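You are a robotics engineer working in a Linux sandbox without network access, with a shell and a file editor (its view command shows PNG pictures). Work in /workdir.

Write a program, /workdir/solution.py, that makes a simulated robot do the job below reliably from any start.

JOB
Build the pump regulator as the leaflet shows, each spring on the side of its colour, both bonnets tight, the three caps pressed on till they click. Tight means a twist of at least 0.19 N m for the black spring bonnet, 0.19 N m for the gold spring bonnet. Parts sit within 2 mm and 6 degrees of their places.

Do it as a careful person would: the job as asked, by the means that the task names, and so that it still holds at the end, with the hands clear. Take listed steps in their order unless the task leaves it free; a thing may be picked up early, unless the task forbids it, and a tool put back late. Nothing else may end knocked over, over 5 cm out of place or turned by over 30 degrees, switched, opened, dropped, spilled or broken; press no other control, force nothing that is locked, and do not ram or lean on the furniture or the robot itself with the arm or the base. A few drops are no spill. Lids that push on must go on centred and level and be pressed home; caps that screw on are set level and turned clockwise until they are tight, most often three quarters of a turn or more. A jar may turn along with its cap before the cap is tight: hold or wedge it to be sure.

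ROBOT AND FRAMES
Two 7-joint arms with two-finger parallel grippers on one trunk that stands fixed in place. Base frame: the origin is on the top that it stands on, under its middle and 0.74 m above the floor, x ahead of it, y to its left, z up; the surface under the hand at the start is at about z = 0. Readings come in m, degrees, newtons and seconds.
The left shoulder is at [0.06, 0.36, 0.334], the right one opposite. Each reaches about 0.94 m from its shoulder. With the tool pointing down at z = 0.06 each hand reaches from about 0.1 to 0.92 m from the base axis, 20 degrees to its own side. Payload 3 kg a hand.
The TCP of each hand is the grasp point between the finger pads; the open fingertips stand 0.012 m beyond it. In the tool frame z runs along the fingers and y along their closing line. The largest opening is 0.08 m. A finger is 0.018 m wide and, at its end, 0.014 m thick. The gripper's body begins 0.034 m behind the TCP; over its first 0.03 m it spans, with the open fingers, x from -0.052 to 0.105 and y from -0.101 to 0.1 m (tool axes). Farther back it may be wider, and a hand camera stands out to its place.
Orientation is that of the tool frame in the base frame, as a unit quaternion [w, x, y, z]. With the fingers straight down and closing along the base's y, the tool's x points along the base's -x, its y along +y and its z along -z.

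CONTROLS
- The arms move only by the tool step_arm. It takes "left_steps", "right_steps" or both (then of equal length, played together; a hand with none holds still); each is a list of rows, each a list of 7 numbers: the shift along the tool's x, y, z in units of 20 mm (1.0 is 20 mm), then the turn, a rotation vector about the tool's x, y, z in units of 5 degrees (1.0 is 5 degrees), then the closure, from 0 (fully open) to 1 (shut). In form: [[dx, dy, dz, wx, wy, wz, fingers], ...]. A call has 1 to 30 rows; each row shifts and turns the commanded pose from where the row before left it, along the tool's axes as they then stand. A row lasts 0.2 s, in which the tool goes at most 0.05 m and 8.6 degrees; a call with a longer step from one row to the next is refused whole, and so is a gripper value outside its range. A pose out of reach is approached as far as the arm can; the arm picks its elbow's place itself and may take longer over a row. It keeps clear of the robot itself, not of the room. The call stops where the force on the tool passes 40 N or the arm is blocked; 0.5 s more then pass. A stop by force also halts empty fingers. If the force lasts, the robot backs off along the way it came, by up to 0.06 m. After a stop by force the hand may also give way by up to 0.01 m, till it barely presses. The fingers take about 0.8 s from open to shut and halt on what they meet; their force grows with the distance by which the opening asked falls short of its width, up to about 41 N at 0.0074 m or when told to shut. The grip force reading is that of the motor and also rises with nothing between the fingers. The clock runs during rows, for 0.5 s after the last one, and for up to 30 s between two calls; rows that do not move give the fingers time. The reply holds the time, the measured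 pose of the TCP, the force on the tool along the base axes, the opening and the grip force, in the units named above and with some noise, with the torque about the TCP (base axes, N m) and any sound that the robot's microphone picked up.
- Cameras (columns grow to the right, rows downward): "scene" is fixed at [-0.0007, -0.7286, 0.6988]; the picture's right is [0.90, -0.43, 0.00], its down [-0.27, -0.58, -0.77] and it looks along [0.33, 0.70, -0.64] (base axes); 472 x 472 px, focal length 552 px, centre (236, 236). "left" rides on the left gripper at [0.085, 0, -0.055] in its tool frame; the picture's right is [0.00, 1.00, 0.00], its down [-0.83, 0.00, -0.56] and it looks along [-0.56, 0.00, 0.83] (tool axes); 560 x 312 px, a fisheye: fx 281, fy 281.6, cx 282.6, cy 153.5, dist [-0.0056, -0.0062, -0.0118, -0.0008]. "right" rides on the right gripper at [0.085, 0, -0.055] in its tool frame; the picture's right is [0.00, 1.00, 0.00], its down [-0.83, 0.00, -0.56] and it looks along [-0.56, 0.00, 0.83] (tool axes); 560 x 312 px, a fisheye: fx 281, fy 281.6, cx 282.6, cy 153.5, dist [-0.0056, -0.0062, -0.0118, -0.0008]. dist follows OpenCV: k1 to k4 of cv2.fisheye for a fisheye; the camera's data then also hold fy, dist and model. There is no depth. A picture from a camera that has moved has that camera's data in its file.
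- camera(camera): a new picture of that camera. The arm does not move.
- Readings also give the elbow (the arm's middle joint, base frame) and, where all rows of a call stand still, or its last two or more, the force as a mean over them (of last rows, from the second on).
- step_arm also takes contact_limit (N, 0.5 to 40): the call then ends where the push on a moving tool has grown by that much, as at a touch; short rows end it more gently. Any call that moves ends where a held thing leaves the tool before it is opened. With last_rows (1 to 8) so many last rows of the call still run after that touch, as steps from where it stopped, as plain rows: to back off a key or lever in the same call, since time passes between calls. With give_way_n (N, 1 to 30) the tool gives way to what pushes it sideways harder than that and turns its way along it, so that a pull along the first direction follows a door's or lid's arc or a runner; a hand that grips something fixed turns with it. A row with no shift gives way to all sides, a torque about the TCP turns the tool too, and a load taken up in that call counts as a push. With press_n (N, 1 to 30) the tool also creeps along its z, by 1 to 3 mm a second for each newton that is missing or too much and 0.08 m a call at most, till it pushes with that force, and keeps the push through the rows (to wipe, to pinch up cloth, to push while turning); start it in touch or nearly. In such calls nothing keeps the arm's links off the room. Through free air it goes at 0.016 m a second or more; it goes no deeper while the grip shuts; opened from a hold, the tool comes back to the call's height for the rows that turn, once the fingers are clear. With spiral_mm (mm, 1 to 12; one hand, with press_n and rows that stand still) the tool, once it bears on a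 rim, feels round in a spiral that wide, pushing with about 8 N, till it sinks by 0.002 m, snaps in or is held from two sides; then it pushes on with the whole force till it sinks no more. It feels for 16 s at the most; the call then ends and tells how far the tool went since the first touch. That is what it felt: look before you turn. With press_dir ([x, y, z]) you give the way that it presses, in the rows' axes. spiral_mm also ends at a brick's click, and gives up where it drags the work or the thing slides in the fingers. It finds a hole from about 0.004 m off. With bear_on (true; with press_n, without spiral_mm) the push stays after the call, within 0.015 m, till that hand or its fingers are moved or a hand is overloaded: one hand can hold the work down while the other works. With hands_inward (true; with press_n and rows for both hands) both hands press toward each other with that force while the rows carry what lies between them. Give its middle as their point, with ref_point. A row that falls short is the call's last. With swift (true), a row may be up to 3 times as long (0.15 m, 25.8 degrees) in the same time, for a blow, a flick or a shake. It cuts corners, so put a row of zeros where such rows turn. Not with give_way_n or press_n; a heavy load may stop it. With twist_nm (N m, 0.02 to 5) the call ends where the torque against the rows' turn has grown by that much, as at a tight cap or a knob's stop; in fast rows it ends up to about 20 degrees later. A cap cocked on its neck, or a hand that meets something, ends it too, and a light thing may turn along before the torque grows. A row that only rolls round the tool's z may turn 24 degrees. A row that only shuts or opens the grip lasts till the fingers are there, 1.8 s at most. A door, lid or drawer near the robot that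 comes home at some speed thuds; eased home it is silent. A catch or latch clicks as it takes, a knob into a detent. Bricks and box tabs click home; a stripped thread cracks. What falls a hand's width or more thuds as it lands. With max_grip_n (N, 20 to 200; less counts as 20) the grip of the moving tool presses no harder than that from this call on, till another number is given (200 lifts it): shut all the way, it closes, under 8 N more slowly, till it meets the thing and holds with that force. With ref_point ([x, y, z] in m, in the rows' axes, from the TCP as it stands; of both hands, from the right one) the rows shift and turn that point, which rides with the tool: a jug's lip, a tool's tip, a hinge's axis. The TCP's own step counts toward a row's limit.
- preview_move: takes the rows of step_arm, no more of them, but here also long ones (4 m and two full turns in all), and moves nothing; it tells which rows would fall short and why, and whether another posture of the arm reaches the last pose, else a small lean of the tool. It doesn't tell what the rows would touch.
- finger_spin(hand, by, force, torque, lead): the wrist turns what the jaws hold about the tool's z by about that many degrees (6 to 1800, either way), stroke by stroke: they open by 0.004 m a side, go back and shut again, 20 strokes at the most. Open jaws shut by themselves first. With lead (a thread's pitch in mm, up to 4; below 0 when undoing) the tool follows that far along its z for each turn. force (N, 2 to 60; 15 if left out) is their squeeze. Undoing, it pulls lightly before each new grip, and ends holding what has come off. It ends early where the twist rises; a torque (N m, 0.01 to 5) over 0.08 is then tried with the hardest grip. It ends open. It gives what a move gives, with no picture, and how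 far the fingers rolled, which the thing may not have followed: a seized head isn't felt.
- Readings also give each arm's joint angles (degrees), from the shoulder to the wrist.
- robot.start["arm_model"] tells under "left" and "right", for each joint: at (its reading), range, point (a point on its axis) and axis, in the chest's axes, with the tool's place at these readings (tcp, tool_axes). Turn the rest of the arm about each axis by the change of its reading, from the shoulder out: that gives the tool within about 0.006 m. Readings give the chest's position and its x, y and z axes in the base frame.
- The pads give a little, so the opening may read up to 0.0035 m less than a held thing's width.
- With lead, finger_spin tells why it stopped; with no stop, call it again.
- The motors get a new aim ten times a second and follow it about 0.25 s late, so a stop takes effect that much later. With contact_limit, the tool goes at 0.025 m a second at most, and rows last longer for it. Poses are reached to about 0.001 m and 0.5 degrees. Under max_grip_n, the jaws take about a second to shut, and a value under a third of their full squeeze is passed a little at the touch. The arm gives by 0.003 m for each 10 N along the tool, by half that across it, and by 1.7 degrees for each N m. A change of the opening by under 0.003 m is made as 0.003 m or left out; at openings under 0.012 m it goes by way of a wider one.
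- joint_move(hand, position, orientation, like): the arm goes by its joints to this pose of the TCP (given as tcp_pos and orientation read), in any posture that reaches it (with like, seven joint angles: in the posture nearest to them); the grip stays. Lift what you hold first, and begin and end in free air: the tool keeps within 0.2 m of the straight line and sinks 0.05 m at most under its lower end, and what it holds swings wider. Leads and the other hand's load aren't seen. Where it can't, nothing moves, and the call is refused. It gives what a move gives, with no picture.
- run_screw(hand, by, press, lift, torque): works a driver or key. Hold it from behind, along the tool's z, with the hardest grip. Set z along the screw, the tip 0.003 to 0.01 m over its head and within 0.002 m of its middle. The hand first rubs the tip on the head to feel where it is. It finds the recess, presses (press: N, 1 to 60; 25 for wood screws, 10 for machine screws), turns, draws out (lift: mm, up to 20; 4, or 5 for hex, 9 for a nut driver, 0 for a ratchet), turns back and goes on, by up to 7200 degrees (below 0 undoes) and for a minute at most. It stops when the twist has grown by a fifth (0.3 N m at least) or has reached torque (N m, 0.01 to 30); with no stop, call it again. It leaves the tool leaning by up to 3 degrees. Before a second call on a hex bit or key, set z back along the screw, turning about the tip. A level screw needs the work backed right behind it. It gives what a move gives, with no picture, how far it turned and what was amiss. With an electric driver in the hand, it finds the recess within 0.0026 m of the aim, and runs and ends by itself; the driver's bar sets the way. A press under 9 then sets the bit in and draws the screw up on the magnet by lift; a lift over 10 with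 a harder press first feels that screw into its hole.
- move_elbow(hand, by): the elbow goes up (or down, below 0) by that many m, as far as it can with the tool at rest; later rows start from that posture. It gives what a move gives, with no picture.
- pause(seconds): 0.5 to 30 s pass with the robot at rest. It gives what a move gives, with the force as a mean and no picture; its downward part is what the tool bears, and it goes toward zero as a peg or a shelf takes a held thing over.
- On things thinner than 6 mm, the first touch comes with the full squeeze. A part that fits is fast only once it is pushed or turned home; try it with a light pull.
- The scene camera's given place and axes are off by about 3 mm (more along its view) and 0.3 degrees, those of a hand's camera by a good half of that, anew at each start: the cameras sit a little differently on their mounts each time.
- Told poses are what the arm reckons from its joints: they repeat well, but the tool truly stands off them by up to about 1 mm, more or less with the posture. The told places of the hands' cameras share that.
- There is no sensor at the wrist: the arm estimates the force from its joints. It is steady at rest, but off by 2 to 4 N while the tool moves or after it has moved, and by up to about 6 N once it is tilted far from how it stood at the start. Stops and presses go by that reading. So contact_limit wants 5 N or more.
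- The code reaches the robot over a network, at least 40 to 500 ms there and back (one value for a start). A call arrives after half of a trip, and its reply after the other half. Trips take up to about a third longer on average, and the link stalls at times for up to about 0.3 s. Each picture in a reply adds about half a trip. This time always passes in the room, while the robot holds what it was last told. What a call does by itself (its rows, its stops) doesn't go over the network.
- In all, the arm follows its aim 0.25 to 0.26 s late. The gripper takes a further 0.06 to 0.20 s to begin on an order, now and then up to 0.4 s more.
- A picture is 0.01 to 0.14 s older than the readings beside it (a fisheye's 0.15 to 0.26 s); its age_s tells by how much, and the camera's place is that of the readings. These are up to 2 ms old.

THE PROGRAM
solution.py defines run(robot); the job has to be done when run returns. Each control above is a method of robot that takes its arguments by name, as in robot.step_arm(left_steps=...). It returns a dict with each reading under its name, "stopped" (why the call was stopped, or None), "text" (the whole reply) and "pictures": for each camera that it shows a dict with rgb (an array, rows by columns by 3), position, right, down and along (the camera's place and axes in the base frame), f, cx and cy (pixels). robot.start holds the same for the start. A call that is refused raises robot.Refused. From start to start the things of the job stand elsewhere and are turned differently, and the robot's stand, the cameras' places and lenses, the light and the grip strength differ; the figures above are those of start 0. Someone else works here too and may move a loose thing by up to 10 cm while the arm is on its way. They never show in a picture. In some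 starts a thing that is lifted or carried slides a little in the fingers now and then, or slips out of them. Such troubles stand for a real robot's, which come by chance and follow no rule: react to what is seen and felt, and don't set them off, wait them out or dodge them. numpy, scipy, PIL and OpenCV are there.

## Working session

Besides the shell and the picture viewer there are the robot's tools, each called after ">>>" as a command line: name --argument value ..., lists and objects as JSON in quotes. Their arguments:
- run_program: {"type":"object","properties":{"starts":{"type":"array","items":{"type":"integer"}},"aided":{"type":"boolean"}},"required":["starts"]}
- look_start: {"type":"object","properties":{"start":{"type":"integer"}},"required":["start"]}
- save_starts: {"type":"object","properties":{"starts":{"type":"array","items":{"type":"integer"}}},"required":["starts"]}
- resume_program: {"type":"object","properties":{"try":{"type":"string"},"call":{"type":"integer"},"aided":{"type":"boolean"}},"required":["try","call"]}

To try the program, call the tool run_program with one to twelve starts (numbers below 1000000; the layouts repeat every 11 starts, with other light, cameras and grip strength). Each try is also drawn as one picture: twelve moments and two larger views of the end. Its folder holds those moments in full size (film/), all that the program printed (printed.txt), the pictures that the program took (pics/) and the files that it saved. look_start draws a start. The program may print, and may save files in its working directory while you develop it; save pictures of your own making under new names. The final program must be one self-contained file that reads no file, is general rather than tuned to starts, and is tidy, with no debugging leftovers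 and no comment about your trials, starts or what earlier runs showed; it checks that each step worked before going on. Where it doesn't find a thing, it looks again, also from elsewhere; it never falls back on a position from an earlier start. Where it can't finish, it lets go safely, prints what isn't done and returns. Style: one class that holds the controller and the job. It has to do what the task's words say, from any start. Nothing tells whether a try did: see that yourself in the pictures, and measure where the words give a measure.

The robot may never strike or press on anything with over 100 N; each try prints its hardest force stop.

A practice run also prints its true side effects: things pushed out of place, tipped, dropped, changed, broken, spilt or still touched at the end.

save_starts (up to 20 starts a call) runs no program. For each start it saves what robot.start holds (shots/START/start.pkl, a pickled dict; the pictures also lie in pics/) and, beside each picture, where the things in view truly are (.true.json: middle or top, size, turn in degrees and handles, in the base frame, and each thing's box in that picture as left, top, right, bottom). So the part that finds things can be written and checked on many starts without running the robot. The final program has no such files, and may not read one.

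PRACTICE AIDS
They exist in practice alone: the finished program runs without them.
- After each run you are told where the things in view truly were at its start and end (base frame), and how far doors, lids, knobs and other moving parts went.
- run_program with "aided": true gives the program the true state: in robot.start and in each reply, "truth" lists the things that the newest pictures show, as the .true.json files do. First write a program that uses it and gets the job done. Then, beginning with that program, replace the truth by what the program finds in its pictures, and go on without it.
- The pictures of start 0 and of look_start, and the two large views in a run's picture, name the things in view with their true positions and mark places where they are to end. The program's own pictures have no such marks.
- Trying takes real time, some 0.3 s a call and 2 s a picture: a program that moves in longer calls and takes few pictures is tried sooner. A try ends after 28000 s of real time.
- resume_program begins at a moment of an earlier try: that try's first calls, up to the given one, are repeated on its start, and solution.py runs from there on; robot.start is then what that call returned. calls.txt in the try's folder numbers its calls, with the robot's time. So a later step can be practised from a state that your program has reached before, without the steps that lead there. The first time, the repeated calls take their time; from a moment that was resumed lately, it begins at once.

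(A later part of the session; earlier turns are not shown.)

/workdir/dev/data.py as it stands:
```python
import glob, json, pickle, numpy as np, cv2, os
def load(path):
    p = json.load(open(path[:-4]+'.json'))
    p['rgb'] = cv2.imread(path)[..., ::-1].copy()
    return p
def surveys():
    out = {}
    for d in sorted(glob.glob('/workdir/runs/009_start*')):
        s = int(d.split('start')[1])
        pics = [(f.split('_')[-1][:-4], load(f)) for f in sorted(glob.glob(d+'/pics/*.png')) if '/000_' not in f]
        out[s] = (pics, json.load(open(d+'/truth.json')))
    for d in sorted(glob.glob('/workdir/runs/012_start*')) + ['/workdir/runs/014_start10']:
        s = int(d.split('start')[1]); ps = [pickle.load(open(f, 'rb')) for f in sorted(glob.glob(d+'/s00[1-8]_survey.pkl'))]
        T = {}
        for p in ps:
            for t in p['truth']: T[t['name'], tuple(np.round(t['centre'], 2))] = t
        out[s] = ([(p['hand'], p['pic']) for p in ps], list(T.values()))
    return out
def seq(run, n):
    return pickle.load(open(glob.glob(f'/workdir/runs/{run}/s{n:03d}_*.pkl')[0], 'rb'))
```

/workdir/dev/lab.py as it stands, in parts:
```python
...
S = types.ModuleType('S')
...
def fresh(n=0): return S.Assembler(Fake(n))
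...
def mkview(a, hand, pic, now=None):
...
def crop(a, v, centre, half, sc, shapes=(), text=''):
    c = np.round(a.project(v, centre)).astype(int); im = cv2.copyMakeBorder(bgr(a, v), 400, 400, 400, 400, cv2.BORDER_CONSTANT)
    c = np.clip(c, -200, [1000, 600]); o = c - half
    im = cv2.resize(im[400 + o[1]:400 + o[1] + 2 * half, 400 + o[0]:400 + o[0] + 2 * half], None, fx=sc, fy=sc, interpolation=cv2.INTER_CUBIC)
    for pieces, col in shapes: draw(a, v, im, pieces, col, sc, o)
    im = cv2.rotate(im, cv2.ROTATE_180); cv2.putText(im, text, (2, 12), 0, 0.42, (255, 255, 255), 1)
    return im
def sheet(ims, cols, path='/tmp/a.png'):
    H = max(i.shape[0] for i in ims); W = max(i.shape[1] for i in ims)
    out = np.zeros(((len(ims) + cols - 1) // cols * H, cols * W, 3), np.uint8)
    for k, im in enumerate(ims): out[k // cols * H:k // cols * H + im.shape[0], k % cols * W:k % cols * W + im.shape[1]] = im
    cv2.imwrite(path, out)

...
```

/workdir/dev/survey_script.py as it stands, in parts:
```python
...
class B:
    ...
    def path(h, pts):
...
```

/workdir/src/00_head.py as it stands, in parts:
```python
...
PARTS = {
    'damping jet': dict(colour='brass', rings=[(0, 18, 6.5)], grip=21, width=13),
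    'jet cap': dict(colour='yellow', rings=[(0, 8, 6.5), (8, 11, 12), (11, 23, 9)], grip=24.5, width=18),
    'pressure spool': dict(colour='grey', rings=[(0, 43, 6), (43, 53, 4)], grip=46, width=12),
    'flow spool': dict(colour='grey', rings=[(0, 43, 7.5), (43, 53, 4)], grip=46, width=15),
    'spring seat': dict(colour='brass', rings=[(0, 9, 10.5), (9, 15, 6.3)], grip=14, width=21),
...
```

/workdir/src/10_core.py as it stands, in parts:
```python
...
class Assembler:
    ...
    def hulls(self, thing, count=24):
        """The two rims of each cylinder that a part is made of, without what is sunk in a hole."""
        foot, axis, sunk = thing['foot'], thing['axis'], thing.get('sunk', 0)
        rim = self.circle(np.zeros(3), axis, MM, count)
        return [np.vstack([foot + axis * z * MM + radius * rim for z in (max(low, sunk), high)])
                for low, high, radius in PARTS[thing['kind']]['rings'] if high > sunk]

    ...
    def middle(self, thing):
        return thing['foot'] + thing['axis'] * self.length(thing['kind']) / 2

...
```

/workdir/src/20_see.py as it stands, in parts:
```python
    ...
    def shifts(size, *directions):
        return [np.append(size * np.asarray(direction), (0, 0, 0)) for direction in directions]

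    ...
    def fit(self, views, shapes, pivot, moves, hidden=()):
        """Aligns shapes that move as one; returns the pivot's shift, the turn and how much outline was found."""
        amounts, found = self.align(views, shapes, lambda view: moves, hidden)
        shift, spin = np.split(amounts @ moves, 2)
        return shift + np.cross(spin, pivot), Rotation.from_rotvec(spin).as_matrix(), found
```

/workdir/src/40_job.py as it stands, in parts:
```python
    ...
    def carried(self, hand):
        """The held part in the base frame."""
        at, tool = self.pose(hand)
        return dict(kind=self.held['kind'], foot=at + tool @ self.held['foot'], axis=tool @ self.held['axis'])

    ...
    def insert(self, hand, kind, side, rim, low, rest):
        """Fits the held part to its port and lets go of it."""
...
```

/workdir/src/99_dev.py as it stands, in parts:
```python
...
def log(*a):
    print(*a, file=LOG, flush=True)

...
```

>>> run_program --starts '[36,37]' --aided true

```text
start 36: the program ran to its end; ended at 985 s after 828 calls; force stops 0; side effects: none; picture: runs/019_start36/film.png
truly, at the start (base frame, m): pressure spool middle [0.259, -0.068, 0.033], turned -85.0 degrees; spring seat middle [0.228, 0.122, 0.008], turned -83.0 degrees; red regulator spring middle [0.41, -0.045, 0.018], turned 111.0 degrees; spring guide middle [0.323, -0.289, 0.011], turned 54.0 degrees; flow spool middle [0.296, 0.258, 0.027], turned 115.0 degrees; spring seat middle [0.202, -0.202, 0.008], turned -116.0 degrees; green regulator spring middle [0.176, 0.069, 0.018], turned -104.0 degrees; spring guide middle [0.478, 0.278, 0.011], turned 43.0 degrees; damping jet middle [0.155, 0.019, 0.009], turned -60.0 degrees; black spring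 bonnet middle [0.401, -0.235, 0.017], turned -135.0 degrees; red tamper cap middle [0.368, 0.312, 0.009], turned 65.0 degrees; gold spring bonnet middle [0.094, 0.179, 0.019], turned -101.0 degrees; green tamper cap middle [0.195, -0.09, 0.009], turned 111.0 degrees; jet cap middle [0.118, 0.008, 0.012], turned 10.0 degrees; regulator leaflet middle [0.56, 0.029, 0.133], turned -91.0 degrees; left spool carrier middle [0.263, -0.118, 0.009], turned -85.0 degrees
truly, at the end (base frame, m): pressure spool middle [0.32, 0.178, 0.062], turned -76.0 degrees; spring seat middle [0.228, 0.122, 0.008], turned -83.0 degrees; red regulator spring middle [0.41, -0.045, 0.018], turned 111.0 degrees; spring guide middle [0.323, -0.289, 0.011], turned 54.0 degrees; flow spool middle [0.296, 0.258, 0.027], turned 115.0 degrees; spring seat middle [0.202, -0.202, 0.008], turned -116.0 degrees; green regulator spring middle [0.176, 0.069, 0.018], turned -104.0 degrees; spring guide middle [0.478, 0.278, 0.011], turned 43.0 degrees; black spring bonnet middle [0.401, -0.235, 0.017], turned -135.0 degrees; red tamper cap middle [0.414, 0.275, 0.009], turned -4.0 degrees; gold spring bonnet middle [0.094, 0.179, 0.019], turned -101.0 degrees; green tamper cap middle [0.195, -0.09, 0.009], turned 111.0 degrees; jet cap middle [0.32, 0.13, 0.071], turned 130.0 degrees; valve coil middle [0.364, -0.835, 0.022], turned -90.0 degrees; valve coil middle [0.364, -0.76, 0.022], turned -90.0 degrees; valve coil middle [0.364, -0.91, 0.022], turned -90.0 degrees
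Not done (the flow spool could not be fitted): flow spool, spring seat, spring seat, red regulator spring, green regulator spring, spring guide, spring guide, black spring bonnet, gold spring bonnet, red tamper cap, green tamper cap

start 37: the program ran to its end; ended at 696 s after 427 calls; force stops 0; side effects: none; picture: runs/019_start37/film.png
truly, at the start (base frame, m): pressure spool middle [0.203, -0.002, 0.033], turned -90.0 degrees; spring seat middle [0.303, 0.368, 0.008], turned 18.0 degrees; red regulator spring middle [0.146, 0.07, 0.018], turned 13.0 degrees; spring guide middle [0.268, 0.166, 0.011], turned 136.0 degrees; flow spool middle [0.237, 0.241, 0.027], turned -42.0 degrees; spring seat middle [0.428, -0.083, 0.008], turned -8.0 degrees; green regulator spring middle [0.192, 0.132, 0.018], turned 108.0 degrees; spring guide middle [0.363, 0.429, 0.011], turned 151.0 degrees; damping jet middle [0.227, -0.154, 0.009], turned 170.0 degrees; black spring bonnet middle [0.34, -0.022, 0.017], turned -7.0 degrees; red tamper cap middle [0.307, 0.252, 0.009], turned -89.0 degrees; gold spring bonnet middle [0.158, 0.222, 0.019], turned 137.0 degrees; green tamper cap middle [0.212, 0.082, 0.009], turned -112.0 degrees; jet cap middle [0.139, -0.071, 0.012], turned 41.0 degrees; regulator leaflet middle [0.567, 0.161, 0.133], turned -90.0 degrees; right spool carrier middle [0.23, 0.37, 0.009], turned -90.0 degrees
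truly, at the end (base frame, m): pressure spool middle [0.203, -0.002, 0.033], turned -90.0 degrees; spring seat middle [0.303, 0.368, 0.008], turned 18.0 degrees; red regulator spring middle [0.146, 0.07, 0.018], turned 13.0 degrees; spring guide middle [0.268, 0.166, 0.011], turned 136.0 degrees; flow spool middle [0.237, 0.241, 0.027], turned -42.0 degrees; spring seat middle [0.428, -0.083, 0.008], turned -8.0 degrees; green regulator spring middle [0.192, 0.132, 0.018], turned 108.0 degrees; spring guide middle [0.363, 0.429, 0.011], turned 151.0 degrees; black spring bonnet middle [0.34, -0.022, 0.017], turned -7.0 degrees; red tamper cap middle [0.307, 0.252, 0.009], turned -89.0 degrees; gold spring bonnet middle [0.158, 0.222, 0.019], turned 137.0 degrees; green tamper cap middle [0.212, 0.082, 0.009], turned -112.0 degrees; jet cap middle [0.352, 0.223, 0.024], turned 153.0 degrees; valve coil middle [0.364, -0.835, 0.022], turned -90.0 degrees; valve coil middle [0.364, -0.76, 0.022], turned -90.0 degrees; valve coil middle [0.364, -0.91, 0.022], turned -90.0 degrees
Not done (the jet cap could not be fitted): jet cap, pressure spool, flow spool, spring seat, spring seat, red regulator spring, green regulator spring, spring guide, spring guide, black spring bonnet, gold spring bonnet, red tamper cap, green tamper cap
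```

```bash
cd /workdir; cat > dev/lg.sh <<'E'
#!/bin/bash
# compact log view: dev/lg.sh run [from-pattern] [lines]
sed -e 's/np.float64//g; s/np.float32//g' /workdir/runs/$1/log.txt | grep -v -E '^travel|^chosen|^  try|\[pic' | awk -v p="$2" 'p=="" || $0 ~ p {f=1} f' | head -${3:-60} | cut -c1-${4:-190}
E
chmod +x dev/lg.sh; dev/lg.sh 019_start36 "===== " 75; echo; grep calibrated runs/019_start3*/log.txt
```

```text
===== ('damping jet', 0, 68, 60, 39) 176.7
   confirm damping jet fit 0.97 seen 0.94 edges 0.83 [-0.5 -1.   0. ]
         truth damping jet upright [0.1546 0.0182 0.009 ] err [-0.4 -0.8  0. ] tilt 0 age 0
   confirm damping jet fit 0.99 seen 0.96 edges 0.81 [-0.3  0.1  0. ]
         truth damping jet upright [0.1543 0.0183 0.009 ] err [-0.7 -0.7  0. ] tilt 0 age 0
   shut [0.1544 0.0184 0.0209] F [-1.2  0.4  2.3] T [0.0, -0.14, 0.05] w 0.0119 38.6 None t 214.5
   take in [-0.   0.  20.9] [-0.3  0.2 20.9] edges 0.77
   sits damping jet still 0.88 free 0.88 [-0.  -0.4 -1.5] -4.7 w 0.0119 0.0119
         truth damping jet upright [0.3196 0.1287 0.1008] err [ 1.6  0.7 -0.2] tilt 0 age 0
   body seen [ 0.06 -0.07  0.  ] 0.76
   peck (0, 0) sunk 2.1 of 8.0 [0.3204 0.1299 0.0868] F [-0.3  0.1  2.2] T [0.04, -0.03, 0.08] w 0.0119 39.1 stopped in row 6 (left hand): the force on the tool changed by as much as was ask
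   peck (0, 0) sunk 1.6 of 8.0 [0.3199 0.1298 0.0873] F [-0.5  0.7  2.3] T [-0.1, -0.2, 0.07] w 0.0119 39.0 stopped in row 6 (left hand): the force on the tool changed by as much as was aske
   peck (1.2, 0) sunk 1.0 of 8.0 [0.3179 0.1298 0.0879] F [-1.1  0.5  2.3] T [-0.03, -0.12, 0.02] w 0.0119 38.7 stopped in row 5 (left hand): the force on the tool changed by as much as was 
   peck (-1.2, 0) sunk 2.3 of 8.0 [0.3206 0.1298 0.0866] F [-1.1 -0.3  1.6] T [0.04, -0.12, 0.03] w 0.0119 38.7 stopped in row 5 (left hand): the force on the tool changed by as much as was 
   peck (0, 1.2) sunk 1.1 of 8.0 [0.3191 0.1311 0.0878] F [-2.5  0.1  2.8] T [-0.09, -0.23, 0.06] w 0.0119 38.4 stopped in row 5 (left hand): the force on the tool changed by as much as was 
   peck (0, -1.2) sunk 1.2 of 8.0 [0.32   0.1286 0.0877] F [-2.3  0.6  4. ] T [-0.05, -0.23, 0.08] w 0.0119 38.9 stopped in row 5 (left hand): the force on the tool changed by as much as was
   peck (2.4, 0) sunk 1.0 of 8.0 [0.3174 0.1299 0.0879] F [-1.4 -0.3  0.8] T [0.08, -0.18, -0.01] w 0.0119 39.6 stopped in row 5 (left hand): the force on the tool changed by as much as was 
   peck (-2.4, 0) sunk 7.6 of 8.0 [0.3216 0.1296 0.0813] F [-3.8  0.8  2.1] T [-0.15, -0.42, 0.09] w 0.0119 38.8 None t 265.6
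   jet 0.607004087217991
===== ('jet cap', 0, 68, 59, 59) 271.2
   elbow [50.7, 4.0, 27.7, 158.7, 37.1, 26.6, -136.4] 280.5 [-0.      0.0002  0.0005]
   confirm jet cap fit 0.99 seen 1.0 edges 0.9 [ 1.1 -0.8  0. ]
         truth jet cap upright [0.1171 0.0072 0.0115] err [-0.9 -0.8 -0.5] tilt 0 age 0
   confirm jet cap fit 0.99 seen 0.99 edges 0.87 [-0.  0.  0.]
         truth jet cap upright [0.117  0.0072 0.0115] err [-1.  -0.8 -0.5] tilt 0 age 0
   shut [0.117  0.0076 0.0275] F [-2.2  0.5  2.9] T [-0.06, -0.33, -0.06] w 0.0166 38.7 None t 291.9
   take in [ 8.5  0.  26.1] [ 6.9  0.4 26.7] edges 0.8
   sits jet cap still 0.74 free 0.75 [-0.3 -0.2 -0. ] -5.0 w 0.0166 0.0166
         truth jet cap upright [ 0.1645 -0.025   0.0466] err [-1.5  2.  -0.4] tilt 1 age 0
   set down -0.0 [ 0.1663 -0.0256  0.0275] F [-1.9  0.   1.5] T [0.0, -0.13, -0.06] w 0.0166 38.9 stopped in row 8 (left hand): the force on the tool changed by as much as was asked; the com
   confirm jet cap fit 0.99 seen 1.0 edges 0.92 [ 0.2 -1.9  0. ]
         truth jet cap upright [ 0.1657 -0.0267  0.0115] err [-0.3 -0.7 -0.5] tilt 0 age 0
   confirm jet cap fit 1.0 seen 1.0 edges 0.9 [-0.2  0.1  0. ]
         truth jet cap upright [ 0.1655 -0.0266  0.0115] err [-0.5 -0.6 -0.5] tilt 0 age 0
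   shut [ 0.1665 -0.0271  0.0241] F [-2.3 -0.5  1.8] T [0.03, -0.23, -0.01] w 0.0166 39.1 None t 324.1
   take in [-1.1 -0.  24.1] [-1.7  0.2 24.1] edges 0.81
   sits jet cap still 0.8 free 0.89 [ 0.  -0.1 -1.6] -5.2 w 0.0166 0.0166
         truth jet cap upright [0.3199 0.1303 0.1017] err [ 1.9  0.3 -0.3] tilt 0 age 0
   body seen [0.16 0.22 0.  ] 0.76
   peck (0, 0) sunk 2.2 of 12.0 [0.3191 0.1296 0.0899] F [-0.9  0.2  3.4] T [0.12, -0.19, 0.07] w 0.0166 39.0 stopped in row 6 (left hand): the force on the tool changed by as much as was as
   press 16 [0.3197 0.13   0.0858] F [5.  3.6 3.3] T [0.03, -0.29, 0.11] w 0.0166 39.2 None t 344.4
   heard snap
   press 23 [0.3203 0.1301 0.0832] F [-1.3  7.5 21.9] T [0.19, -0.22, 0.11] w 0.0166 38.7 None t 346.8
   in place jet cap [0.  0.2 0.7] 0.89
         truth jet cap upright [0.3197 0.1299 0.0705] err [-0.3 -0.1 -0.5] tilt 0 age 0
===== ('pressure spool', 1, 78, 47, 35) 351.5
   confirm pressure spool fit 9 seen 9 edges 0.71 [ 0. -0.  0.]
         truth pressure spool upright [ 0.2583 -0.0685  0.0325] err [-0.7 -0.5 -0.5] tilt 0 age 0
   confirm pressure spool fit 9 seen 9 edges 0.69 [0.1 0.  0. ]
         truth pressure spool upright [ 0.2584 -0.0684  0.0325] err [-0.6 -0.4 -0.5] tilt 0 age 0
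   shut [ 0.2586 -0.0683  0.0518] F [-1.   0.1  2.4] T [-0.03, -0.14, -0.02] w 0.0108 39.0 None t 364.5
   take in [-0.   0.  45.8] [-0.1  0.2 45.8] edges 0.63
   sits pressure spool still 0.67 free 0.65 [-0.  -0.4 -0.2] -1.6 w 0.0108 0.0108
         truth pressure spool upright [0.3204 0.1775 0.1287] err [-0.6  0.5  0.7] tilt 0 age 0
   body seen [-0.08 -0.2   0.  ] 0.78
   peck (0, 0) sunk 2.1 of 31.0 [0.3197 0.1777 0.1217] F [-1.7  0.3  0.8] T [-0.05, -0.21, -0.03] w 0.0108 38.8 stopped in row 5 (left hand): the force on the tool changed by as much as was 
   peck (0, 0) sunk 29.8 of 31.0 [0.3201 0.1778 0.094 ] F [-1.6 -0.2  2.5] T [-0.08, -0.2, 0.02] w 0.0108 38.7 None t 387.2
   in place pressure spool [-0.   0.   0.5] 0.44
         truth pressure spool upright [0.3197 0.1779 0.0615] err [-0.3 -0.1 -0.5] tilt 0 age 0
===== ('flow spool', -1, 78, 47, 35) 391.6
UPSET the hand did not get there
   preview 10 right hand would fall short: row 2, 3, 4, 5, 6, 7, 8, 9, 10 (row 2: joint 1 at its end (1 is at the shoulder); short by 0.036 m an
   preview 10 right hand would fall short: row 2, 3, 4, 5, 6, 7, 8, 9, 10 (row 2: joint 1 at its end (1 is at the shoulder); short by 0.036 m an
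   preview 10 right hand would fall short: row 2, 3, 4, 5, 6, 7, 8, 9, 10 (row 2: joint 1 at its end (1 is at the shoulder); short by 0.036 m an
   preview 10 right hand would fall short: row 2, 3, 4, 5, 6, 7, 8, 9, 10 (row 2: joint 1 at its end (1 is at the shoulder); short by 0.036 m an
   preview 10 right hand would fall short: row 2, 3, 4, 5, 6, 7, 8, 9, 10 (row 2: joint 1 at its end (1 is at the shoulder); short by 0.036 m an
   preview 10 right hand would fall short: row 2, 3, 4, 5, 6, 7, 8, 9, 10 (row 2: joint 1 at its end (1 is at the shoulder); short by 0.036 m an
   preview 10 right hand would fall short: row 2, 3, 4, 5, 6, 7, 8, 9, 10 (row 2: joint 1 at its end (1 is at the shoulder); short by 0.036 m an
   preview 14 right hand would fall short: row 2, 3, 4, 5, 6, 7, 8, 9, 10, 11, 12, 13, 14 (row 2: joint 1 at its end (1 is at the shoulder); sho
   preview 15 right hand would fall short: row 2, 3, 4, 5, 6, 7, 8, 9, 10, 11, 12, 13, 14, 15 (row 2: joint 1 at its end (1 is at the shoulder);
   preview 15 right hand would fall short: row 2, 3, 4, 5, 6, 7, 8, 9, 10, 11, 12, 13, 14, 15 (row 2: joint 1 at its end (1 is at the shoulder);
   preview 10 right hand would fall short: row 2, 3, 4, 5, 6, 7, 8, 9, 10 (row 2: joint 1 at its end (1 is at the shoulder); short by 0.036 m an
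   preview 16 right hand would fall short: row 2, 3, 4, 5, 6, 7, 8, 9, 10, 11, 12, 13, 14, 15, 16 (row 2: joint 1 at its end (1 is at the should
   preview 10 right hand would fall short: row 2, 3, 4, 5, 6, 7, 8, 9, 10 (row 2: joint 1 at its end (1 is at the shoulder); short by 0.036 m an
   preview 17 right hand would fall short: row 2, 3, 4, 5, 6, 7, 8, 9, 10, 11, 12, 13, 14, 15, 16, 17 (row 2: joint 1 at its end (1 is at the sh

runs/019_start36/log.txt:calibrated right {'centre': array([0.3198, 0.1302, 0.    ]), 'yaw': np.float64(0.008041015862289303)} [ 0.0007 -0.0008 -0.0037] [-0.0431 -0.0281  0.1913] 0.7632120847702026
runs/019_start36/log.txt:calibrated left {'centre': array([0.3197, 0.1299, 0.    ]), 'yaw': np.float64(0.02772831030835008)} [ 0.0003 -0.0005 -0.0049] [ 0.0256 -0.112   0.1344] 0.7637889981269836
runs/019_start37/log.txt:calibrated right {'centre': array([0.3194, 0.1296, 0.    ]), 'yaw': np.float64(-0.011387459677637718)} [ 0.0005  0.0011 -0.0049] [-0.0917 -0.1634  0.0321] 0.7448061108589172
runs/019_start37/log.txt:calibrated left {'centre': array([0.3201, 0.1296, 0.    ]), 'yaw': np.float64(0.04564658797636298)} [-0.0004 -0.0005 -0.0025] [-0.2569 -0.1246 -0.1297] 0.7489964962005615
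```

```bash
cd /workdir && sed -e 's/np.float64//g' runs/019_start36/log.txt | grep -n -E '^travel|UPSET|=====|elbow' | sed -n '1,200p' | awk 'NR<=4 || (NR>=22 && NR<=52)' | cut -c1-200; echo; dev/lg.sh 019_start37 "===== " 70 170
```

```text
1:travel right [ 0.15 -0.83  0.38] [-45.   0.   0.] top 0.38 miss 0.0015 None [-34.7, -18.9, -40.5, 126.6, -12.8, 68.5, -23.9]
2:travel left [0.15 0.83 0.38] [45.  0.  0.] top 0.38 miss 0.0006 None [-22.7, -23.0, -50.6, 126.2, -18.5, 69.8, -19.4]
3:travel left [0.39 0.42 0.27] [-0.  0.  0.] top 0.38 miss 0.0016 None [3.8, -35.1, -14.8, 161.0, -10.6, 53.7, -1.8]
5:travel left [0.33 0.24 0.21] [70.  0.  0.] top 0.268 miss 0.0012 None [9.5, -37.2, 18.0, 171.9, 15.5, 44.9, 82.7]
41:travel right [0.3192 0.1773 0.15  ] [-0.  0.  0.] top 0.15 miss 0.0004 None [84.1, 23.8, -20.4, 116.9, 12.4, 41.4, 56.1]
43:travel right [0.3193 0.0813 0.15  ] [-0.  0.  0.] top 0.15 miss 0.0009 None [83.0, 11.7, -22.9, 135.2, 7.7, 34.2, 54.2]
46:travel right [ 0.15 -0.83  0.38] [-45.   0.   0.] top 0.38 miss 0.0022 None [0.1, -40.9, -64.8, 124.2, -37.1, 78.8, -4.8]
47:travel left [0.3198 0.1302 0.135 ] [-175.    0.    0.] top 0.377 miss 0.0029 None [57.0, -10.6, -17.3, 165.6, -7.2, 24.7, -128.4]
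49:travel left [0.3198 0.1302 0.135 ] [-90.   0.   0.] top 0.138 miss 0.0003 None [45.0, -9.9, -3.9, 166.0, -1.5, 23.7, -47.7]
51:travel left [0.3198 0.1782 0.15  ] [-0.  0.  0.] top 0.15 miss 0.0009 None [27.7, -18.6, 9.0, 171.0, 6.2, 27.5, 31.0]
53:travel left [0.3198 0.0822 0.15  ] [-0.  0.  0.] top 0.15 miss 0.0006 None [30.6, -7.9, 17.4, 159.7, 4.8, 27.9, 43.7]
91:===== ('damping jet', 0, 68, 60, 39) 176.7
94:travel left [0.1551 0.0191 0.081 ] [-160.    0.    0.] top 0.15 miss 0.0008 None [50.8, 3.8, 22.0, 164.0, -5.7, 12.3, -81.7]
106:travel left [0.3194 0.1298 0.1119] [-0.  0.  0.] top 0.123 miss 0.0013 None [28.0, -4.8, 14.7, 165.8, 2.8, 18.8, 39.5]
121:===== ('jet cap', 0, 68, 59, 59) 271.2
124:travel left [0.116  0.008  0.0867] [-180.   18.    0.] top 0.125 miss 0.0005 None [50.7, 4.0, 27.6, 158.7, 37.1, 26.6, -136.5]
125:   elbow [50.7, 4.0, 27.7, 158.7, 37.1, 26.6, -136.4] 280.5 [-0.      0.0002  0.0005]
137:travel left [ 0.1658 -0.0258  0.0625] [120.  18.   0.] top 0.091 miss 0.0004 None [51.5, 16.8, 20.6, 143.5, -3.4, 38.4, -164.7]
144:travel left [ 0.1656 -0.0248  0.0845] [-180.    0.    0.] top 0.088 miss 0.0008 None [58.4, 7.9, 14.7, 156.2, -5.9, 15.9, -101.5]
156:travel left [0.3183 0.1298 0.1151] [-0. -0.  0.] top 0.126 miss 0.0012 None [37.9, -5.2, 4.1, 165.8, 1.4, 19.7, 40.7]
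168:===== ('pressure spool', 1, 78, 47, 35) 351.5
171:travel left [ 0.2583 -0.0684  0.112 ] [-0.  0.  0.] top 0.118 miss 0.0012 None [49.5, 11.3, 14.7, 142.9, -6.0, 26.2, 69.3]
183:travel left [0.3198 0.1778 0.1468] [-0. -0.  0.] top 0.152 miss 0.0019 None [32.8, -17.5, 2.8, 170.5, 1.3, 27.3, 34.2]
193:===== ('flow spool', -1, 78, 47, 35) 391.6
194:travel left [0.15 0.83 0.38] [45.  0.  0.] top 0.38 miss 0.0014 None [-19.9, -23.8, -52.6, 125.9, -19.9, 70.2, -18.1]
197:travel right [0.296  0.2591 0.106 ] [50.  0.  0.] top 0.379 miss 0.2859 None [163.6, -72.9, -89.3, 101.0, -72.8, 87.2, 49.2]
198:UPSET the hand did not get there
357:travel right [ 0.15 -0.83  0.38] [-45.   0.   0.] top 0.38 miss 0.0021 None [24.3, -82.5, -60.1, 120.1, -67.1, 111.2, 15.7]
360:travel left [0.368 0.312 0.077] [-160.    0.    0.] top 0.379 miss 0.0017 None [73.9, -1.3, -66.7, 171.3, -5.0, 9.2, -148.1]
361:   elbow [73.8, -1.2, -66.6, 171.3, -5.2, 9.2, -147.8] 461.6 [-0.0012 -0.0007  0.0009]
373:travel left [0.4142 0.2748 0.0521] [-0. -0.  0.] top 0.077 miss 0.0011 None [80.4, 23.3, -53.2, 155.5, 62.6, 21.1, -31.4]
374:   elbow [17.6, 11.0, -3.0, 161.1, 4.9, 8.2, 9.8] 485.6 [-0.0008  0.0008  0.0004]
379:UPSET a neighbour was in the way
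380:travel left [0.15 0.83 0.38] [45.  0.  0.] top 0.38 miss 0.0041 None [-24.2, -22.9, -49.4, 126.7, -18.4, 69.6, -19.6]
383:travel right [0.296  0.2591 0.106 ] [50.  0.  0.] top 0.378 miss 0.2844 None [163.5, -68.4, -92.2, 101.8, -69.4, 83.5, 48.5]

===== ('damping jet', 0, 68, 60, 39) 149.4
   elbow [41.9, 26.9, 28.2, 127.9, -24.6, 30.4, -161.2] 186.1 [-0.0005  0.0004  0.0019]
   confirm damping jet fit 0.97 seen 0.95 edges 0.84 [0.8 1.2 0. ]
         truth damping jet upright [ 0.2277 -0.1537  0.009 ] err [0.7 0.3 0. ] tilt 0 age 0
   confirm damping jet fit 0.98 seen 0.96 edges 0.82 [-0.1  0.5  0. ]
         truth damping jet upright [ 0.2276 -0.1532  0.009 ] err [0.6 0.8 0. ] tilt 0 age 0
   shut [ 0.2282 -0.1529  0.0213] F [-0.4  1.8 -0.1] T [-0.06, -0.1, 0.02] w 0.0116 39.3 None t 194.3
   take in [ 0.   0.  21.3] [-0.6  0.  21.3] edges 0.85
   sits damping jet still 0.86 free 0.86 [-0.  -0.4 -0.5] -4.5 w 0.0116 0.0116
         truth damping jet upright [0.3222 0.1291 0.0995] err [ 1.2  0.1 -0.5] tilt 0 age 0
   body seen [ 0.15 -0.11  0.  ] 0.76
   peck (0, 0) sunk 3.0 of 8.0 [0.3205 0.1293 0.0863] F [-0.8  1.5  0. ] T [-0.02, 0.02, 0.24] w 0.0116 38.6 stopped in row 7 (left hand): the force on the tool changed b
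   peck (0, 0) sunk 2.4 of 8.0 [0.3204 0.1292 0.0869] F [-0.4  3.2  0.3] T [-0.19, 0.12, 0.27] w 0.0116 38.9 stopped in row 6 (left hand): the force on the tool changed b
   peck (1.2, 0) sunk 1.2 of 8.0 [0.319  0.1287 0.0881] F [-1.   2.4  1. ] T [-0.23, -0.06, 0.22] w 0.0116 39.0 stopped in row 5 (left hand): the force on the tool change
   peck (-1.2, 0) sunk 2.7 of 8.0 [0.3212 0.1293 0.0866] F [-0.9  1.3 -0.9] T [0.13, -0.09, 0.11] w 0.0116 38.5 stopped in row 6 (left hand): the force on the tool change
   peck (0, 1.2) sunk 7.7 of 8.0 [0.3203 0.1303 0.0816] F [ 0.6 -1.  -0.1] T [0.05, 0.13, 0.14] w 0.0116 38.8 None t 228.5
   jet 0.6218015575024336
===== ('jet cap', 0, 68, 59, 59) 233.7
   elbow [49.0, 13.7, 27.4, 148.1, -18.4, 20.6, -76.6] 241.1 [ 0.0001 -0.0004  0.0001]
   confirm jet cap fit 0.99 seen 1.0 edges 0.92 [0.9 0.8 0. ]
         truth jet cap upright [ 0.1389 -0.0712  0.0115] err [-0.1 -0.2 -0.5] tilt 0 age 0
   confirm jet cap fit 1.0 seen 1.0 edges 0.9 [-0.3 -0.   0. ]
         truth jet cap upright [ 0.1386 -0.0712  0.0115] err [-0.4 -0.2 -0.5] tilt 0 age 0
   shut [ 0.1388 -0.0713  0.0239] F [-0.7  0.9  0.1] T [-0.04, 0.14, 0.1] w 0.0166 39.0 None t 250.2
   take in [-0.1 -0.  23.9] [-0.5  0.4 23.9] edges 0.76
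   sits jet cap still 0.53 free 0.83 [-0.  -0.7 -2.5] -5.7 w 0.0166 0.0166
         truth jet cap upright [0.3204 0.1284 0.1025] err [1.4 0.4 1.5] tilt 0 age 0
   sits jet cap still 0.87 free 0.88 [ 0.   0.  -0.7] -1.6 w 0.0166 0.0166
         truth jet cap upright [0.4152 0.2754 0.0465] err [ 2.2 -0.6 -0.5] tilt 6 age 0
   set down -0.4 [0.4149 0.2752 0.026 ] F [-0.8  0.7  3. ] T [-0.05, -0.07, 0.15] w 0.0166 39.1 stopped in row 8 (left hand): the force on the tool changed by as much as 
UPSET the part has slid in the fingers
   confirm jet cap fit 0.99 seen 1.0 edges 0.89 [-3.1  0.   0. ]
         truth jet cap upright [0.412  0.2748 0.0115] err [-0.  -0.2 -0.5] tilt 0 age 0
UPSET the part lies a little elsewhere
UPSET the hand did not get there
   preview 12 right hand would fall short: row 2, 3, 4, 5, 6, 7, 8, 9, 10, 11, 12 (row 2: joint 1 at its end (1 is at the shoulder); short by 0.
   preview 12 right hand would fall short: row 2, 3, 4, 5, 6, 7, 8, 9, 10, 11, 12 (row 2: joint 1 at its end (1 is at the shoulder); short by 0.
   preview 12 right hand would fall short: row 2, 3, 4, 5, 6, 7, 8, 9, 10, 11, 12 (row 2: joint 1 at its end (1 is at the shoulder); short by 0.
   preview 12 right hand would fall short: row 2, 3, 4, 5, 6, 7, 8, 9, 10, 11, 12 (row 2: joint 1 at its end (1 is at the shoulder); short by 0.
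   confirm jet cap fit 0.99 seen 1.0 edges 0.86 [0.1 0.1 0. ]
         truth jet cap upright [0.4121 0.2748 0.0115] err [ 0.1 -0.2 -0.5] tilt 0 age 0
   confirm jet cap fit 1.0 seen 0.99 edges 0.86 [ 0.1 -0.1  0. ]
         truth jet cap upright [0.4121 0.2747 0.0115] err [ 0.1 -0.3 -0.5] tilt 0 age 0
   shut [0.4119 0.275  0.0243] F [-1.2  2.   0.5] T [-0.38, -0.15, 0.23] w 0.0166 39.2 None t 318.4
   take in [-0.3  0.  24.3] [-0.8 -0.4 24.3] edges 0.71
   sits jet cap still 0.76 free 0.89 [ 0.  -0.1 -1. ] -5.5 w 0.0166 0.0166
         truth jet cap upright [0.3195 0.1291 0.1032] err [ 0.5 -0.9  0.2] tilt 0 age 0
   sits jet cap still 0.88 free 0.89 [ 0.  -0.2 -0.4] -1.5 w 0.0166 0.0166
         truth jet cap upright [0.4157 0.2762 0.046 ] err [ 1.7 -0.8 -1. ] tilt 5 age 0
   set down -0.7 [0.4147 0.2753 0.0246] F [-1.7  1.9 -0.3] T [-0.01, 0.03, 0.09] w 0.0166 39.2 stopped in row 9 (left hand): the force on the tool changed by as much as w
UPSET the part has slid in the fingers
   confirm jet cap fit 0.99 seen 1.0 edges 0.88 [-2.7 -0.   0. ]
         truth jet cap upright [0.4123 0.2748 0.0115] err [ 0.3 -0.2 -0.5] tilt 0 age 0
   confirm jet cap fit 1.0 seen 1.0 edges 0.87 [ 0.1 -0.1  0. ]
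         truth jet cap upright [0.4124 0.2747 0.0115] err [ 0.4 -0.3 -0.5] tilt 0 age 0
   shut [0.4125 0.2747 0.0242] F [0.  1.5 0. ] T [0.0, 0.25, 0.12] w 0.0166 39.2 None t 348.5
   take in [ 0.2 -0.  24.2] [-0.7 -0.5 24.2] edges 0.69
   heard thud
LOST jet cap [0.3468 0.159  0.127 ] stopped in row 8 (left hand): the held thing left the tool; the commanded pose is now the measured one
UPSET the part has slipped out
look round [0.3468 0.159  0.127 ]
   preview 11 right hand would fall short: row 2, 3, 4, 5, 6, 7, 8, 9, 10, 11 (row 2: joint 1 at its end (1 is at the shoulder); short by 0.004 
   preview 11 right hand would fall short: row 3, 4, 5, 6, 7, 8, 9, 10, 11 (row 3: joint 1 at its end (1 is at the shoulder); short by 0.003 m a
   preview 11 right hand would fall short: row 3, 4, 5, 6, 7, 8, 9, 10, 11 (row 3: joint 1 at its end (1 is at the shoulder); short by 0.013 m a
   holes pressure spool []
   holes flow spool []
   blob yellow [0.4588 0.183  0.    ] 0.89 [('jet cap', 'upright', 2048, (0.91), (0.83))]
         truth pressure spool upright [ 0.2022 -0.0024  0.0325] err [-0.8 -0.4 -0.5] tilt 0 age 0
         truth red tamper cap upright [0.3071 0.2523 0.009 ] err [0.1 0.3 0. ] tilt 0 age 0
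         truth red regulator spring upright [0.1451 0.07   0.018 ] err [-0.9  0.   0. ] tilt 0 age 0
```

```bash
cd /workdir && dev/lg.sh 019_start37 "LOST" 200 170 | grep -v -E "preview|holes|truth [^j]" | head -60; ls runs/019_start37 | grep pkl | tr '\n' ' ' | cut -c400-2000
```

```text
LOST jet cap [0.3468 0.159  0.127 ] stopped in row 8 (left hand): the held thing left the tool; the commanded pose is now the measured one
UPSET the part has slipped out
look round [0.3468 0.159  0.127 ]
   blob yellow [0.4588 0.183  0.    ] 0.89 [('jet cap', 'upright', 2048, (0.91), (0.83))]
         truth jet cap upright [0.4579 0.1821 0.0115] err [-1.1 -0.9 -2.5] tilt 157 age 0
   confirm jet cap fit 0.93 seen 0.57 edges 0.68 [2.6 0.3 0. ]
         truth jet cap upright [0.4605 0.1824 0.0115] err [ 1.5 -0.6 -2.5] tilt 157 age 0
   confirm jet cap fit 0.89 seen 0.51 edges 0.62 [ 0.2 -0.1  0. ]
         truth jet cap upright [0.4607 0.1823 0.0115] err [ 1.7 -0.7 -2.5] tilt 157 age 0
   shut [0.4611 0.1824 0.0246] F [-0.6  1.9 -0.3] T [0.06, 0.03, 0.1] w 0.0224 39.1 None t 415.4
UPSET the grasp missed
look round [0.4607 0.1823 0.0115]
   blob yellow [0.4607 0.1823 0.    ] 0.9 [('jet cap', 'upright', 2146, (0.94), (0.83))]
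         truth jet cap upright [0.4616 0.1815 0.0115] err [-0.4 -0.5 -0.5] tilt 180 age 0
      review jet cap 0.16 fit -0.97 seen 0.64 [6.  2.5 0. ]
UPSET something has been moved
look round [0.4616 0.1815 0.0115]
   blob yellow [0.4416 0.2615 0.    ] 0.91 [('jet cap', 'upright', 2833, (0.95), (0.97))]
         truth jet cap upright [0.4424 0.2597 0.0115] err [-0.6 -0.3 -0.5] tilt 180 age 0
   confirm jet cap fit 0.93 seen 0.97 edges 0.58 [-0.2  0.3  0. ]
         truth jet cap upright [0.4423 0.26   0.0115] err [-0.7  0.  -0.5] tilt 180 age 0
   confirm jet cap fit 0.9 seen 0.94 edges 0.53 [-0.7  0.5  0. ]
         truth jet cap upright [0.4416 0.2605 0.0115] err [-1.4  0.5 -0.5] tilt 180 age 0
   shut [0.4418 0.2607 0.025 ] F [-1.3  1.5 -0.5] T [-0.29, 0.06, 0.0] w 0.0218 38.7 None t 470.2
UPSET the grasp missed
look round [0.4416 0.2605 0.0115]
      review spring seat 0.34 fit 0.55 seen 0.83 [ 0.  -3.5  0. ]
   blob yellow [0.4416 0.2605 0.    ] 0.88 [('jet cap', 'upright', 1740, (0.95), (0.97))]
         truth jet cap upright [0.4433 0.2596 0.0115] err [ 0.3 -0.4 -0.5] tilt 180 age 0
   elbow [61.5, 10.6, -41.8, 155.3, 23.4, 18.5, -12.3] 528.8 [ 0.0008 -0.0004 -0.0002]
   confirm jet cap fit 0.92 seen 0.97 edges 0.6 [-1.1  0.1  0. ]
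         truth jet cap upright [0.4421 0.2597 0.0115] err [-0.9 -0.3 -0.5] tilt 180 age 0
   confirm jet cap fit 0.9 seen 0.94 edges 0.54 [-0.7  0.1  0. ]
         truth jet cap upright [0.4415 0.2598 0.0115] err [-1.5 -0.2 -0.5] tilt 180 age 0
   shut [0.4422 0.26   0.025 ] F [-0.5  2.6  0.9] T [-0.24, 0.03, 0.02] w 0.0224 39.3 None t 538.0
UPSET the grasp missed
look round [0.4415 0.2598 0.0115]
      review spring seat 0.35 fit 0.53 seen 0.83 [ 0. -4.  0.]
   blob yellow [0.4415 0.2598 0.    ] 0.88 [('jet cap', 'inverted', 1671, (0.99), (0.98))]
         truth jet cap inverted [0.4415 0.2598 0.0115] err [-1.5 -0.2 -0.5] tilt 180 age 0
UPSET the hand did not get there
   elbow [144.1, -11.8, -125.1, 156.4, -111.0, 41.6, -28.7] 634.6 [0.0016 0.0004 0.0007]
   confirm jet cap fit 0.99 seen 1.0 edges 0.91 [ 0.  -0.9  0. ]
         truth jet cap inverted [0.4415 0.2589 0.0115] err [-1.5 -1.1 -0.5] tilt 180 age 0
   confirm jet cap fit 0.99 seen 1.0 edges 0.9 [-0.   0.2  0. ]
         truth jet cap inverted [0.4415 0.2591 0.0115] err [-1.5 -0.9 -0.5] tilt 180 age 0
   shut [0.4419 0.2596 0.0289] F [-3.   2.1 -1.3] T [0.01, -0.22, -0.03] w 0.022 38.8 None t 642.2
   take in [-4.4  0.   4. ] [-4.3  0.4  4.1] edges 0.88
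LOST jet cap [0.464  0.3637 0.1095] stopped in row 6 (left hand): the held thing left the tool; the commanded pose is now the measured one
UPSET the part has slipped out
look round [0.464  0.3637 0.1095]
   blob yellow [0.352  0.2257 0.018 ] 0.84 [('jet cap', 'upright', 3013, (0.88), (0.54))]
         truth jet cap upright [0.3529 0.224  0.0295] err [0.9 1.  5.5] tilt 180 age 0
UPSET the hand did not get there
END 696.3
 s021_views_from.pkl s022_views_from.pkl s023_views_from.pkl s024_views_from.pkl s025_pick.pkl s026_pick.pkl s027_take_in.pkl s028_present.pkl s029_in_place.pkl s030_pick.pkl s031_pick.pkl s032_take_in.pkl s033_present.pkl s034_set_down.pkl s035_pick.pkl s036_pick.pkl s037_pick.pkl s038_take_in.pkl s039_present.pkl s040_set_down.pkl s041_pick.pkl s042_pick.pkl s043_take_in.pkl s044_look_round.pkl s045_look_round.pkl s046_look_round.pkl s047_pick.pkl s048_pick.pkl s049_look_round.pkl s050_look_round.pkl s051_look_round.pkl s052_pick.pkl s053_look_round.pkl s054_look_round.pkl s055_look_round.pkl s056_pick.pkl s057_pick.pkl s058_look_round.pkl s059_look_round.pkl s060_look_round.pkl s061_pick.pkl s062_pick.pkl s063_look_round.pkl s064_look_round.pkl s065_look_round.pkl s066_pick.pkl s067_pick.pkl s068_take_in.pkl s069_look_round.pkl s070_look_round.pkl s071_look_round.pkl 
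```

```bash
cd /workdir && cat >> dev/lab.py <<'E'

def restore(run, n, a=None):
    """Assembler and view as they were at picture n of a run of the real job."""
    p = seq(run, n); s = int(run.split('start')[1])
    if a is None: a = fresh(s)
    st = p['state']
    for h in st['cameras']:
        a.cameras[h] = {**({'lens': a.cameras[h]['lens']} if 'lens' in a.cameras[h] else {}), **st['cameras'][h]}
    for k in ('things', 'carriers', 'body', 'leaflet', 'held'): setattr(a, k, st[k])
    a.active = p['hand']
    v = mkview(a, p['hand'], p['pic'], p['now']); v['truth'] = p['truth']; v['tag'] = p['tag']; v['n'] = n
    return a, v
def tags(run): return [(int(os.path.basename(f)[1:4]), os.path.basename(f)[5:-4]) for f in sorted(glob.glob(f'/workdir/runs/{run}/s*.pkl'))]
E
cat > /tmp/t.py <<'E'
import sys; sys.path.insert(0,'/workdir/dev')
from lab import *
ims=[]
for run in ('019_start36','019_start37'):
    T=[n for n,t in tags(run) if t in('take_in','present')][:6]
    for n in T:
        a,v=restore(run,n); th=a.carried(v['hand'])
        ims.append(crop(a,v,a.middle(th),70,2,[(a.hulls(th,48),(255,0,255))],f'{n} {v["tag"]}'))
sheet(ims,4)
E
python3 /tmp/t.py
```

```text
(no output)
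```

View /tmp/a.png

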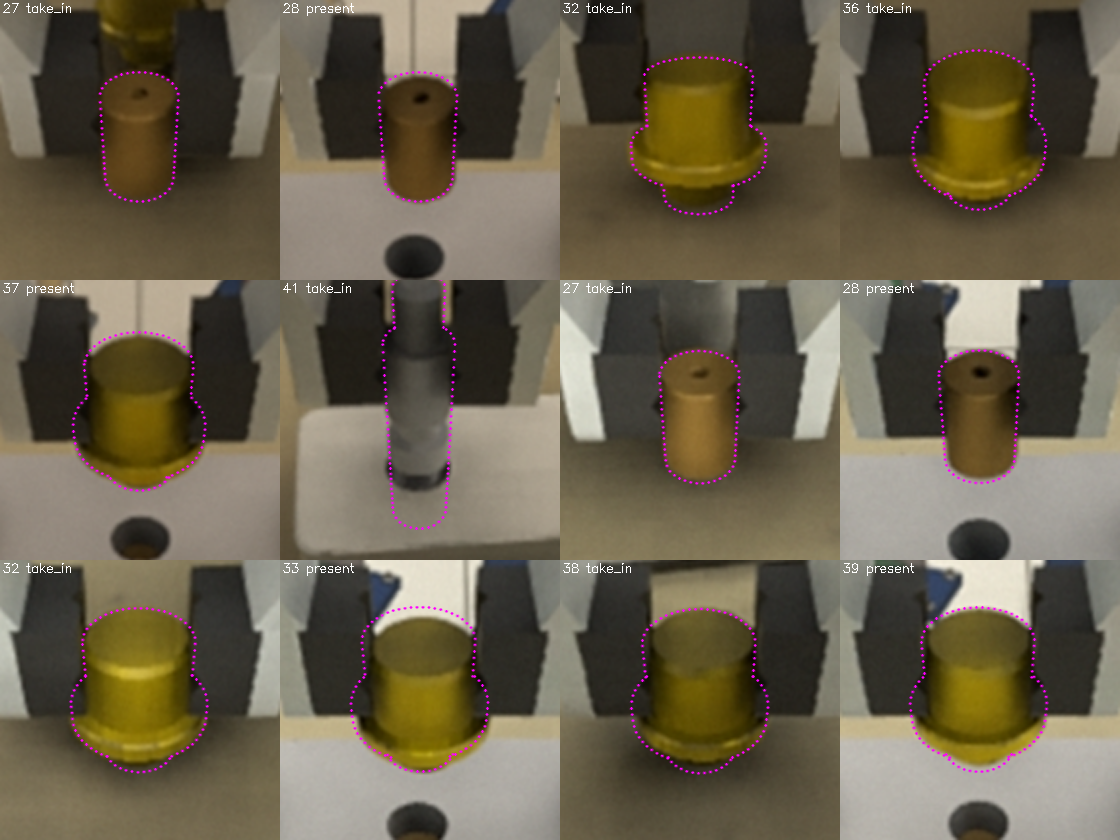

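```bash
cd /workdir && cat > dev/t_tri.py <<'E'
import sys; sys.path.insert(0,'/workdir/dev')
from lab import *
S.log=lambda *a: None
rows=[]
for run in sys.argv[1:]:
    T=tags(run)
    for i,(n,t) in enumerate(T):
        if t!='take_in': continue
        nxt=[m for m,u in T[i+1:i+3] if u=='present']
        if not nxt: continue
        a,vp=restore(run,nxt[0]); hand=vp['hand']; kind=a.held['kind']
        c=min((np.array(t['centre']) for t in vp['truth'] if t['name']==kind),key=lambda c:np.linalg.norm(c-vp['at']),default=None)
        if c is None: continue
        true=(c+(a.body['centre']-np.round(a.body['centre'],2))-vp['at'])@vp['tool']*1000
        vs=[restore(run,m,a)[1] for m in (n-2,n-1,n)]
        th=a.carried(hand); at,tool=vs[2]['at'],vs[2]['tool']; th['sunk']=12*(th['foot'][2]>.004)
        out=[]
        for use,free in (((0,),2),((1,),2),((2,),2),((0,1),3),((0,1,2),3)):
            t2=th
            for r in (.002,.001):
                sh,_,f=a.fit([vs[k] for k in use],[(a.hulls(t2,48),S.PARTS[kind]['colour'])],th['foot'],a.shifts(r,*np.eye(3)[:free])); t2=dict(t2,foot=t2['foot']+sh)
            out.append(((a.middle(t2)-at)@tool*1000-true)[[0,2]])
        rows.append(np.array(out)); print(run[4:],n,kind[:14].ljust(14),'true',true.round(1),' '.join(str(o.round(1)) for o in out))
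rows=np.array(rows); print('mean',rows.mean(0).round(2).tolist(),'\nstd',rows.std(0).round(2).tolist())
E
python3 dev/t_tri.py 019_start36 019_start37
```

```text
start36 27 damping jet    true [ 1.7 -0.7 11.7] [-1.5  0.2] [-1.9  0.2] [-2.   0.2] [-1.  -0.8] [-1.1 -0.7]
start36 36 jet cap        true [ 0.8 -0.2 12.3] [-1.6  0.3] [-1.9  0.3] [-2.4  0.3] [-1.1 -0.6] [-1.1 -0.6]
start36 41 pressure spool true [-0.2 -0.4 20. ] [ 0.4 -0.7] [ 0.1 -0.7] [ 0.1 -0.7] [ 0.5 -1.1] [ 0.2 -0.7]
start37 27 damping jet    true [ 0.7 -0.5 11.8] [-0.2  0.5] [-1.   0.5] [-1.3  0.5] [ 1.  -1.6] [ 0.4 -0.9]
start37 32 jet cap        true [ 0.9 -0.7 13.9] [-0.7 -1.5] [-1.2 -1.5] [-1.4 -1.5] [ 0.1 -2.8] [-0.5 -2.1]
start37 38 jet cap        true [-0.2  0.2 13. ] [-0.1 -0.2] [-0.2 -0.2] [-0.6 -0.2] [-0.4  0.2] [ 0.2 -0.7]
mean [[-0.62, -0.23], [-1.0, -0.23], [-1.27, -0.23], [-0.15, -1.11], [-0.31, -0.94]] 
std [[0.72, 0.68], [0.78, 0.68], [0.82, 0.68], [0.76, 0.94], [0.62, 0.51]]
```

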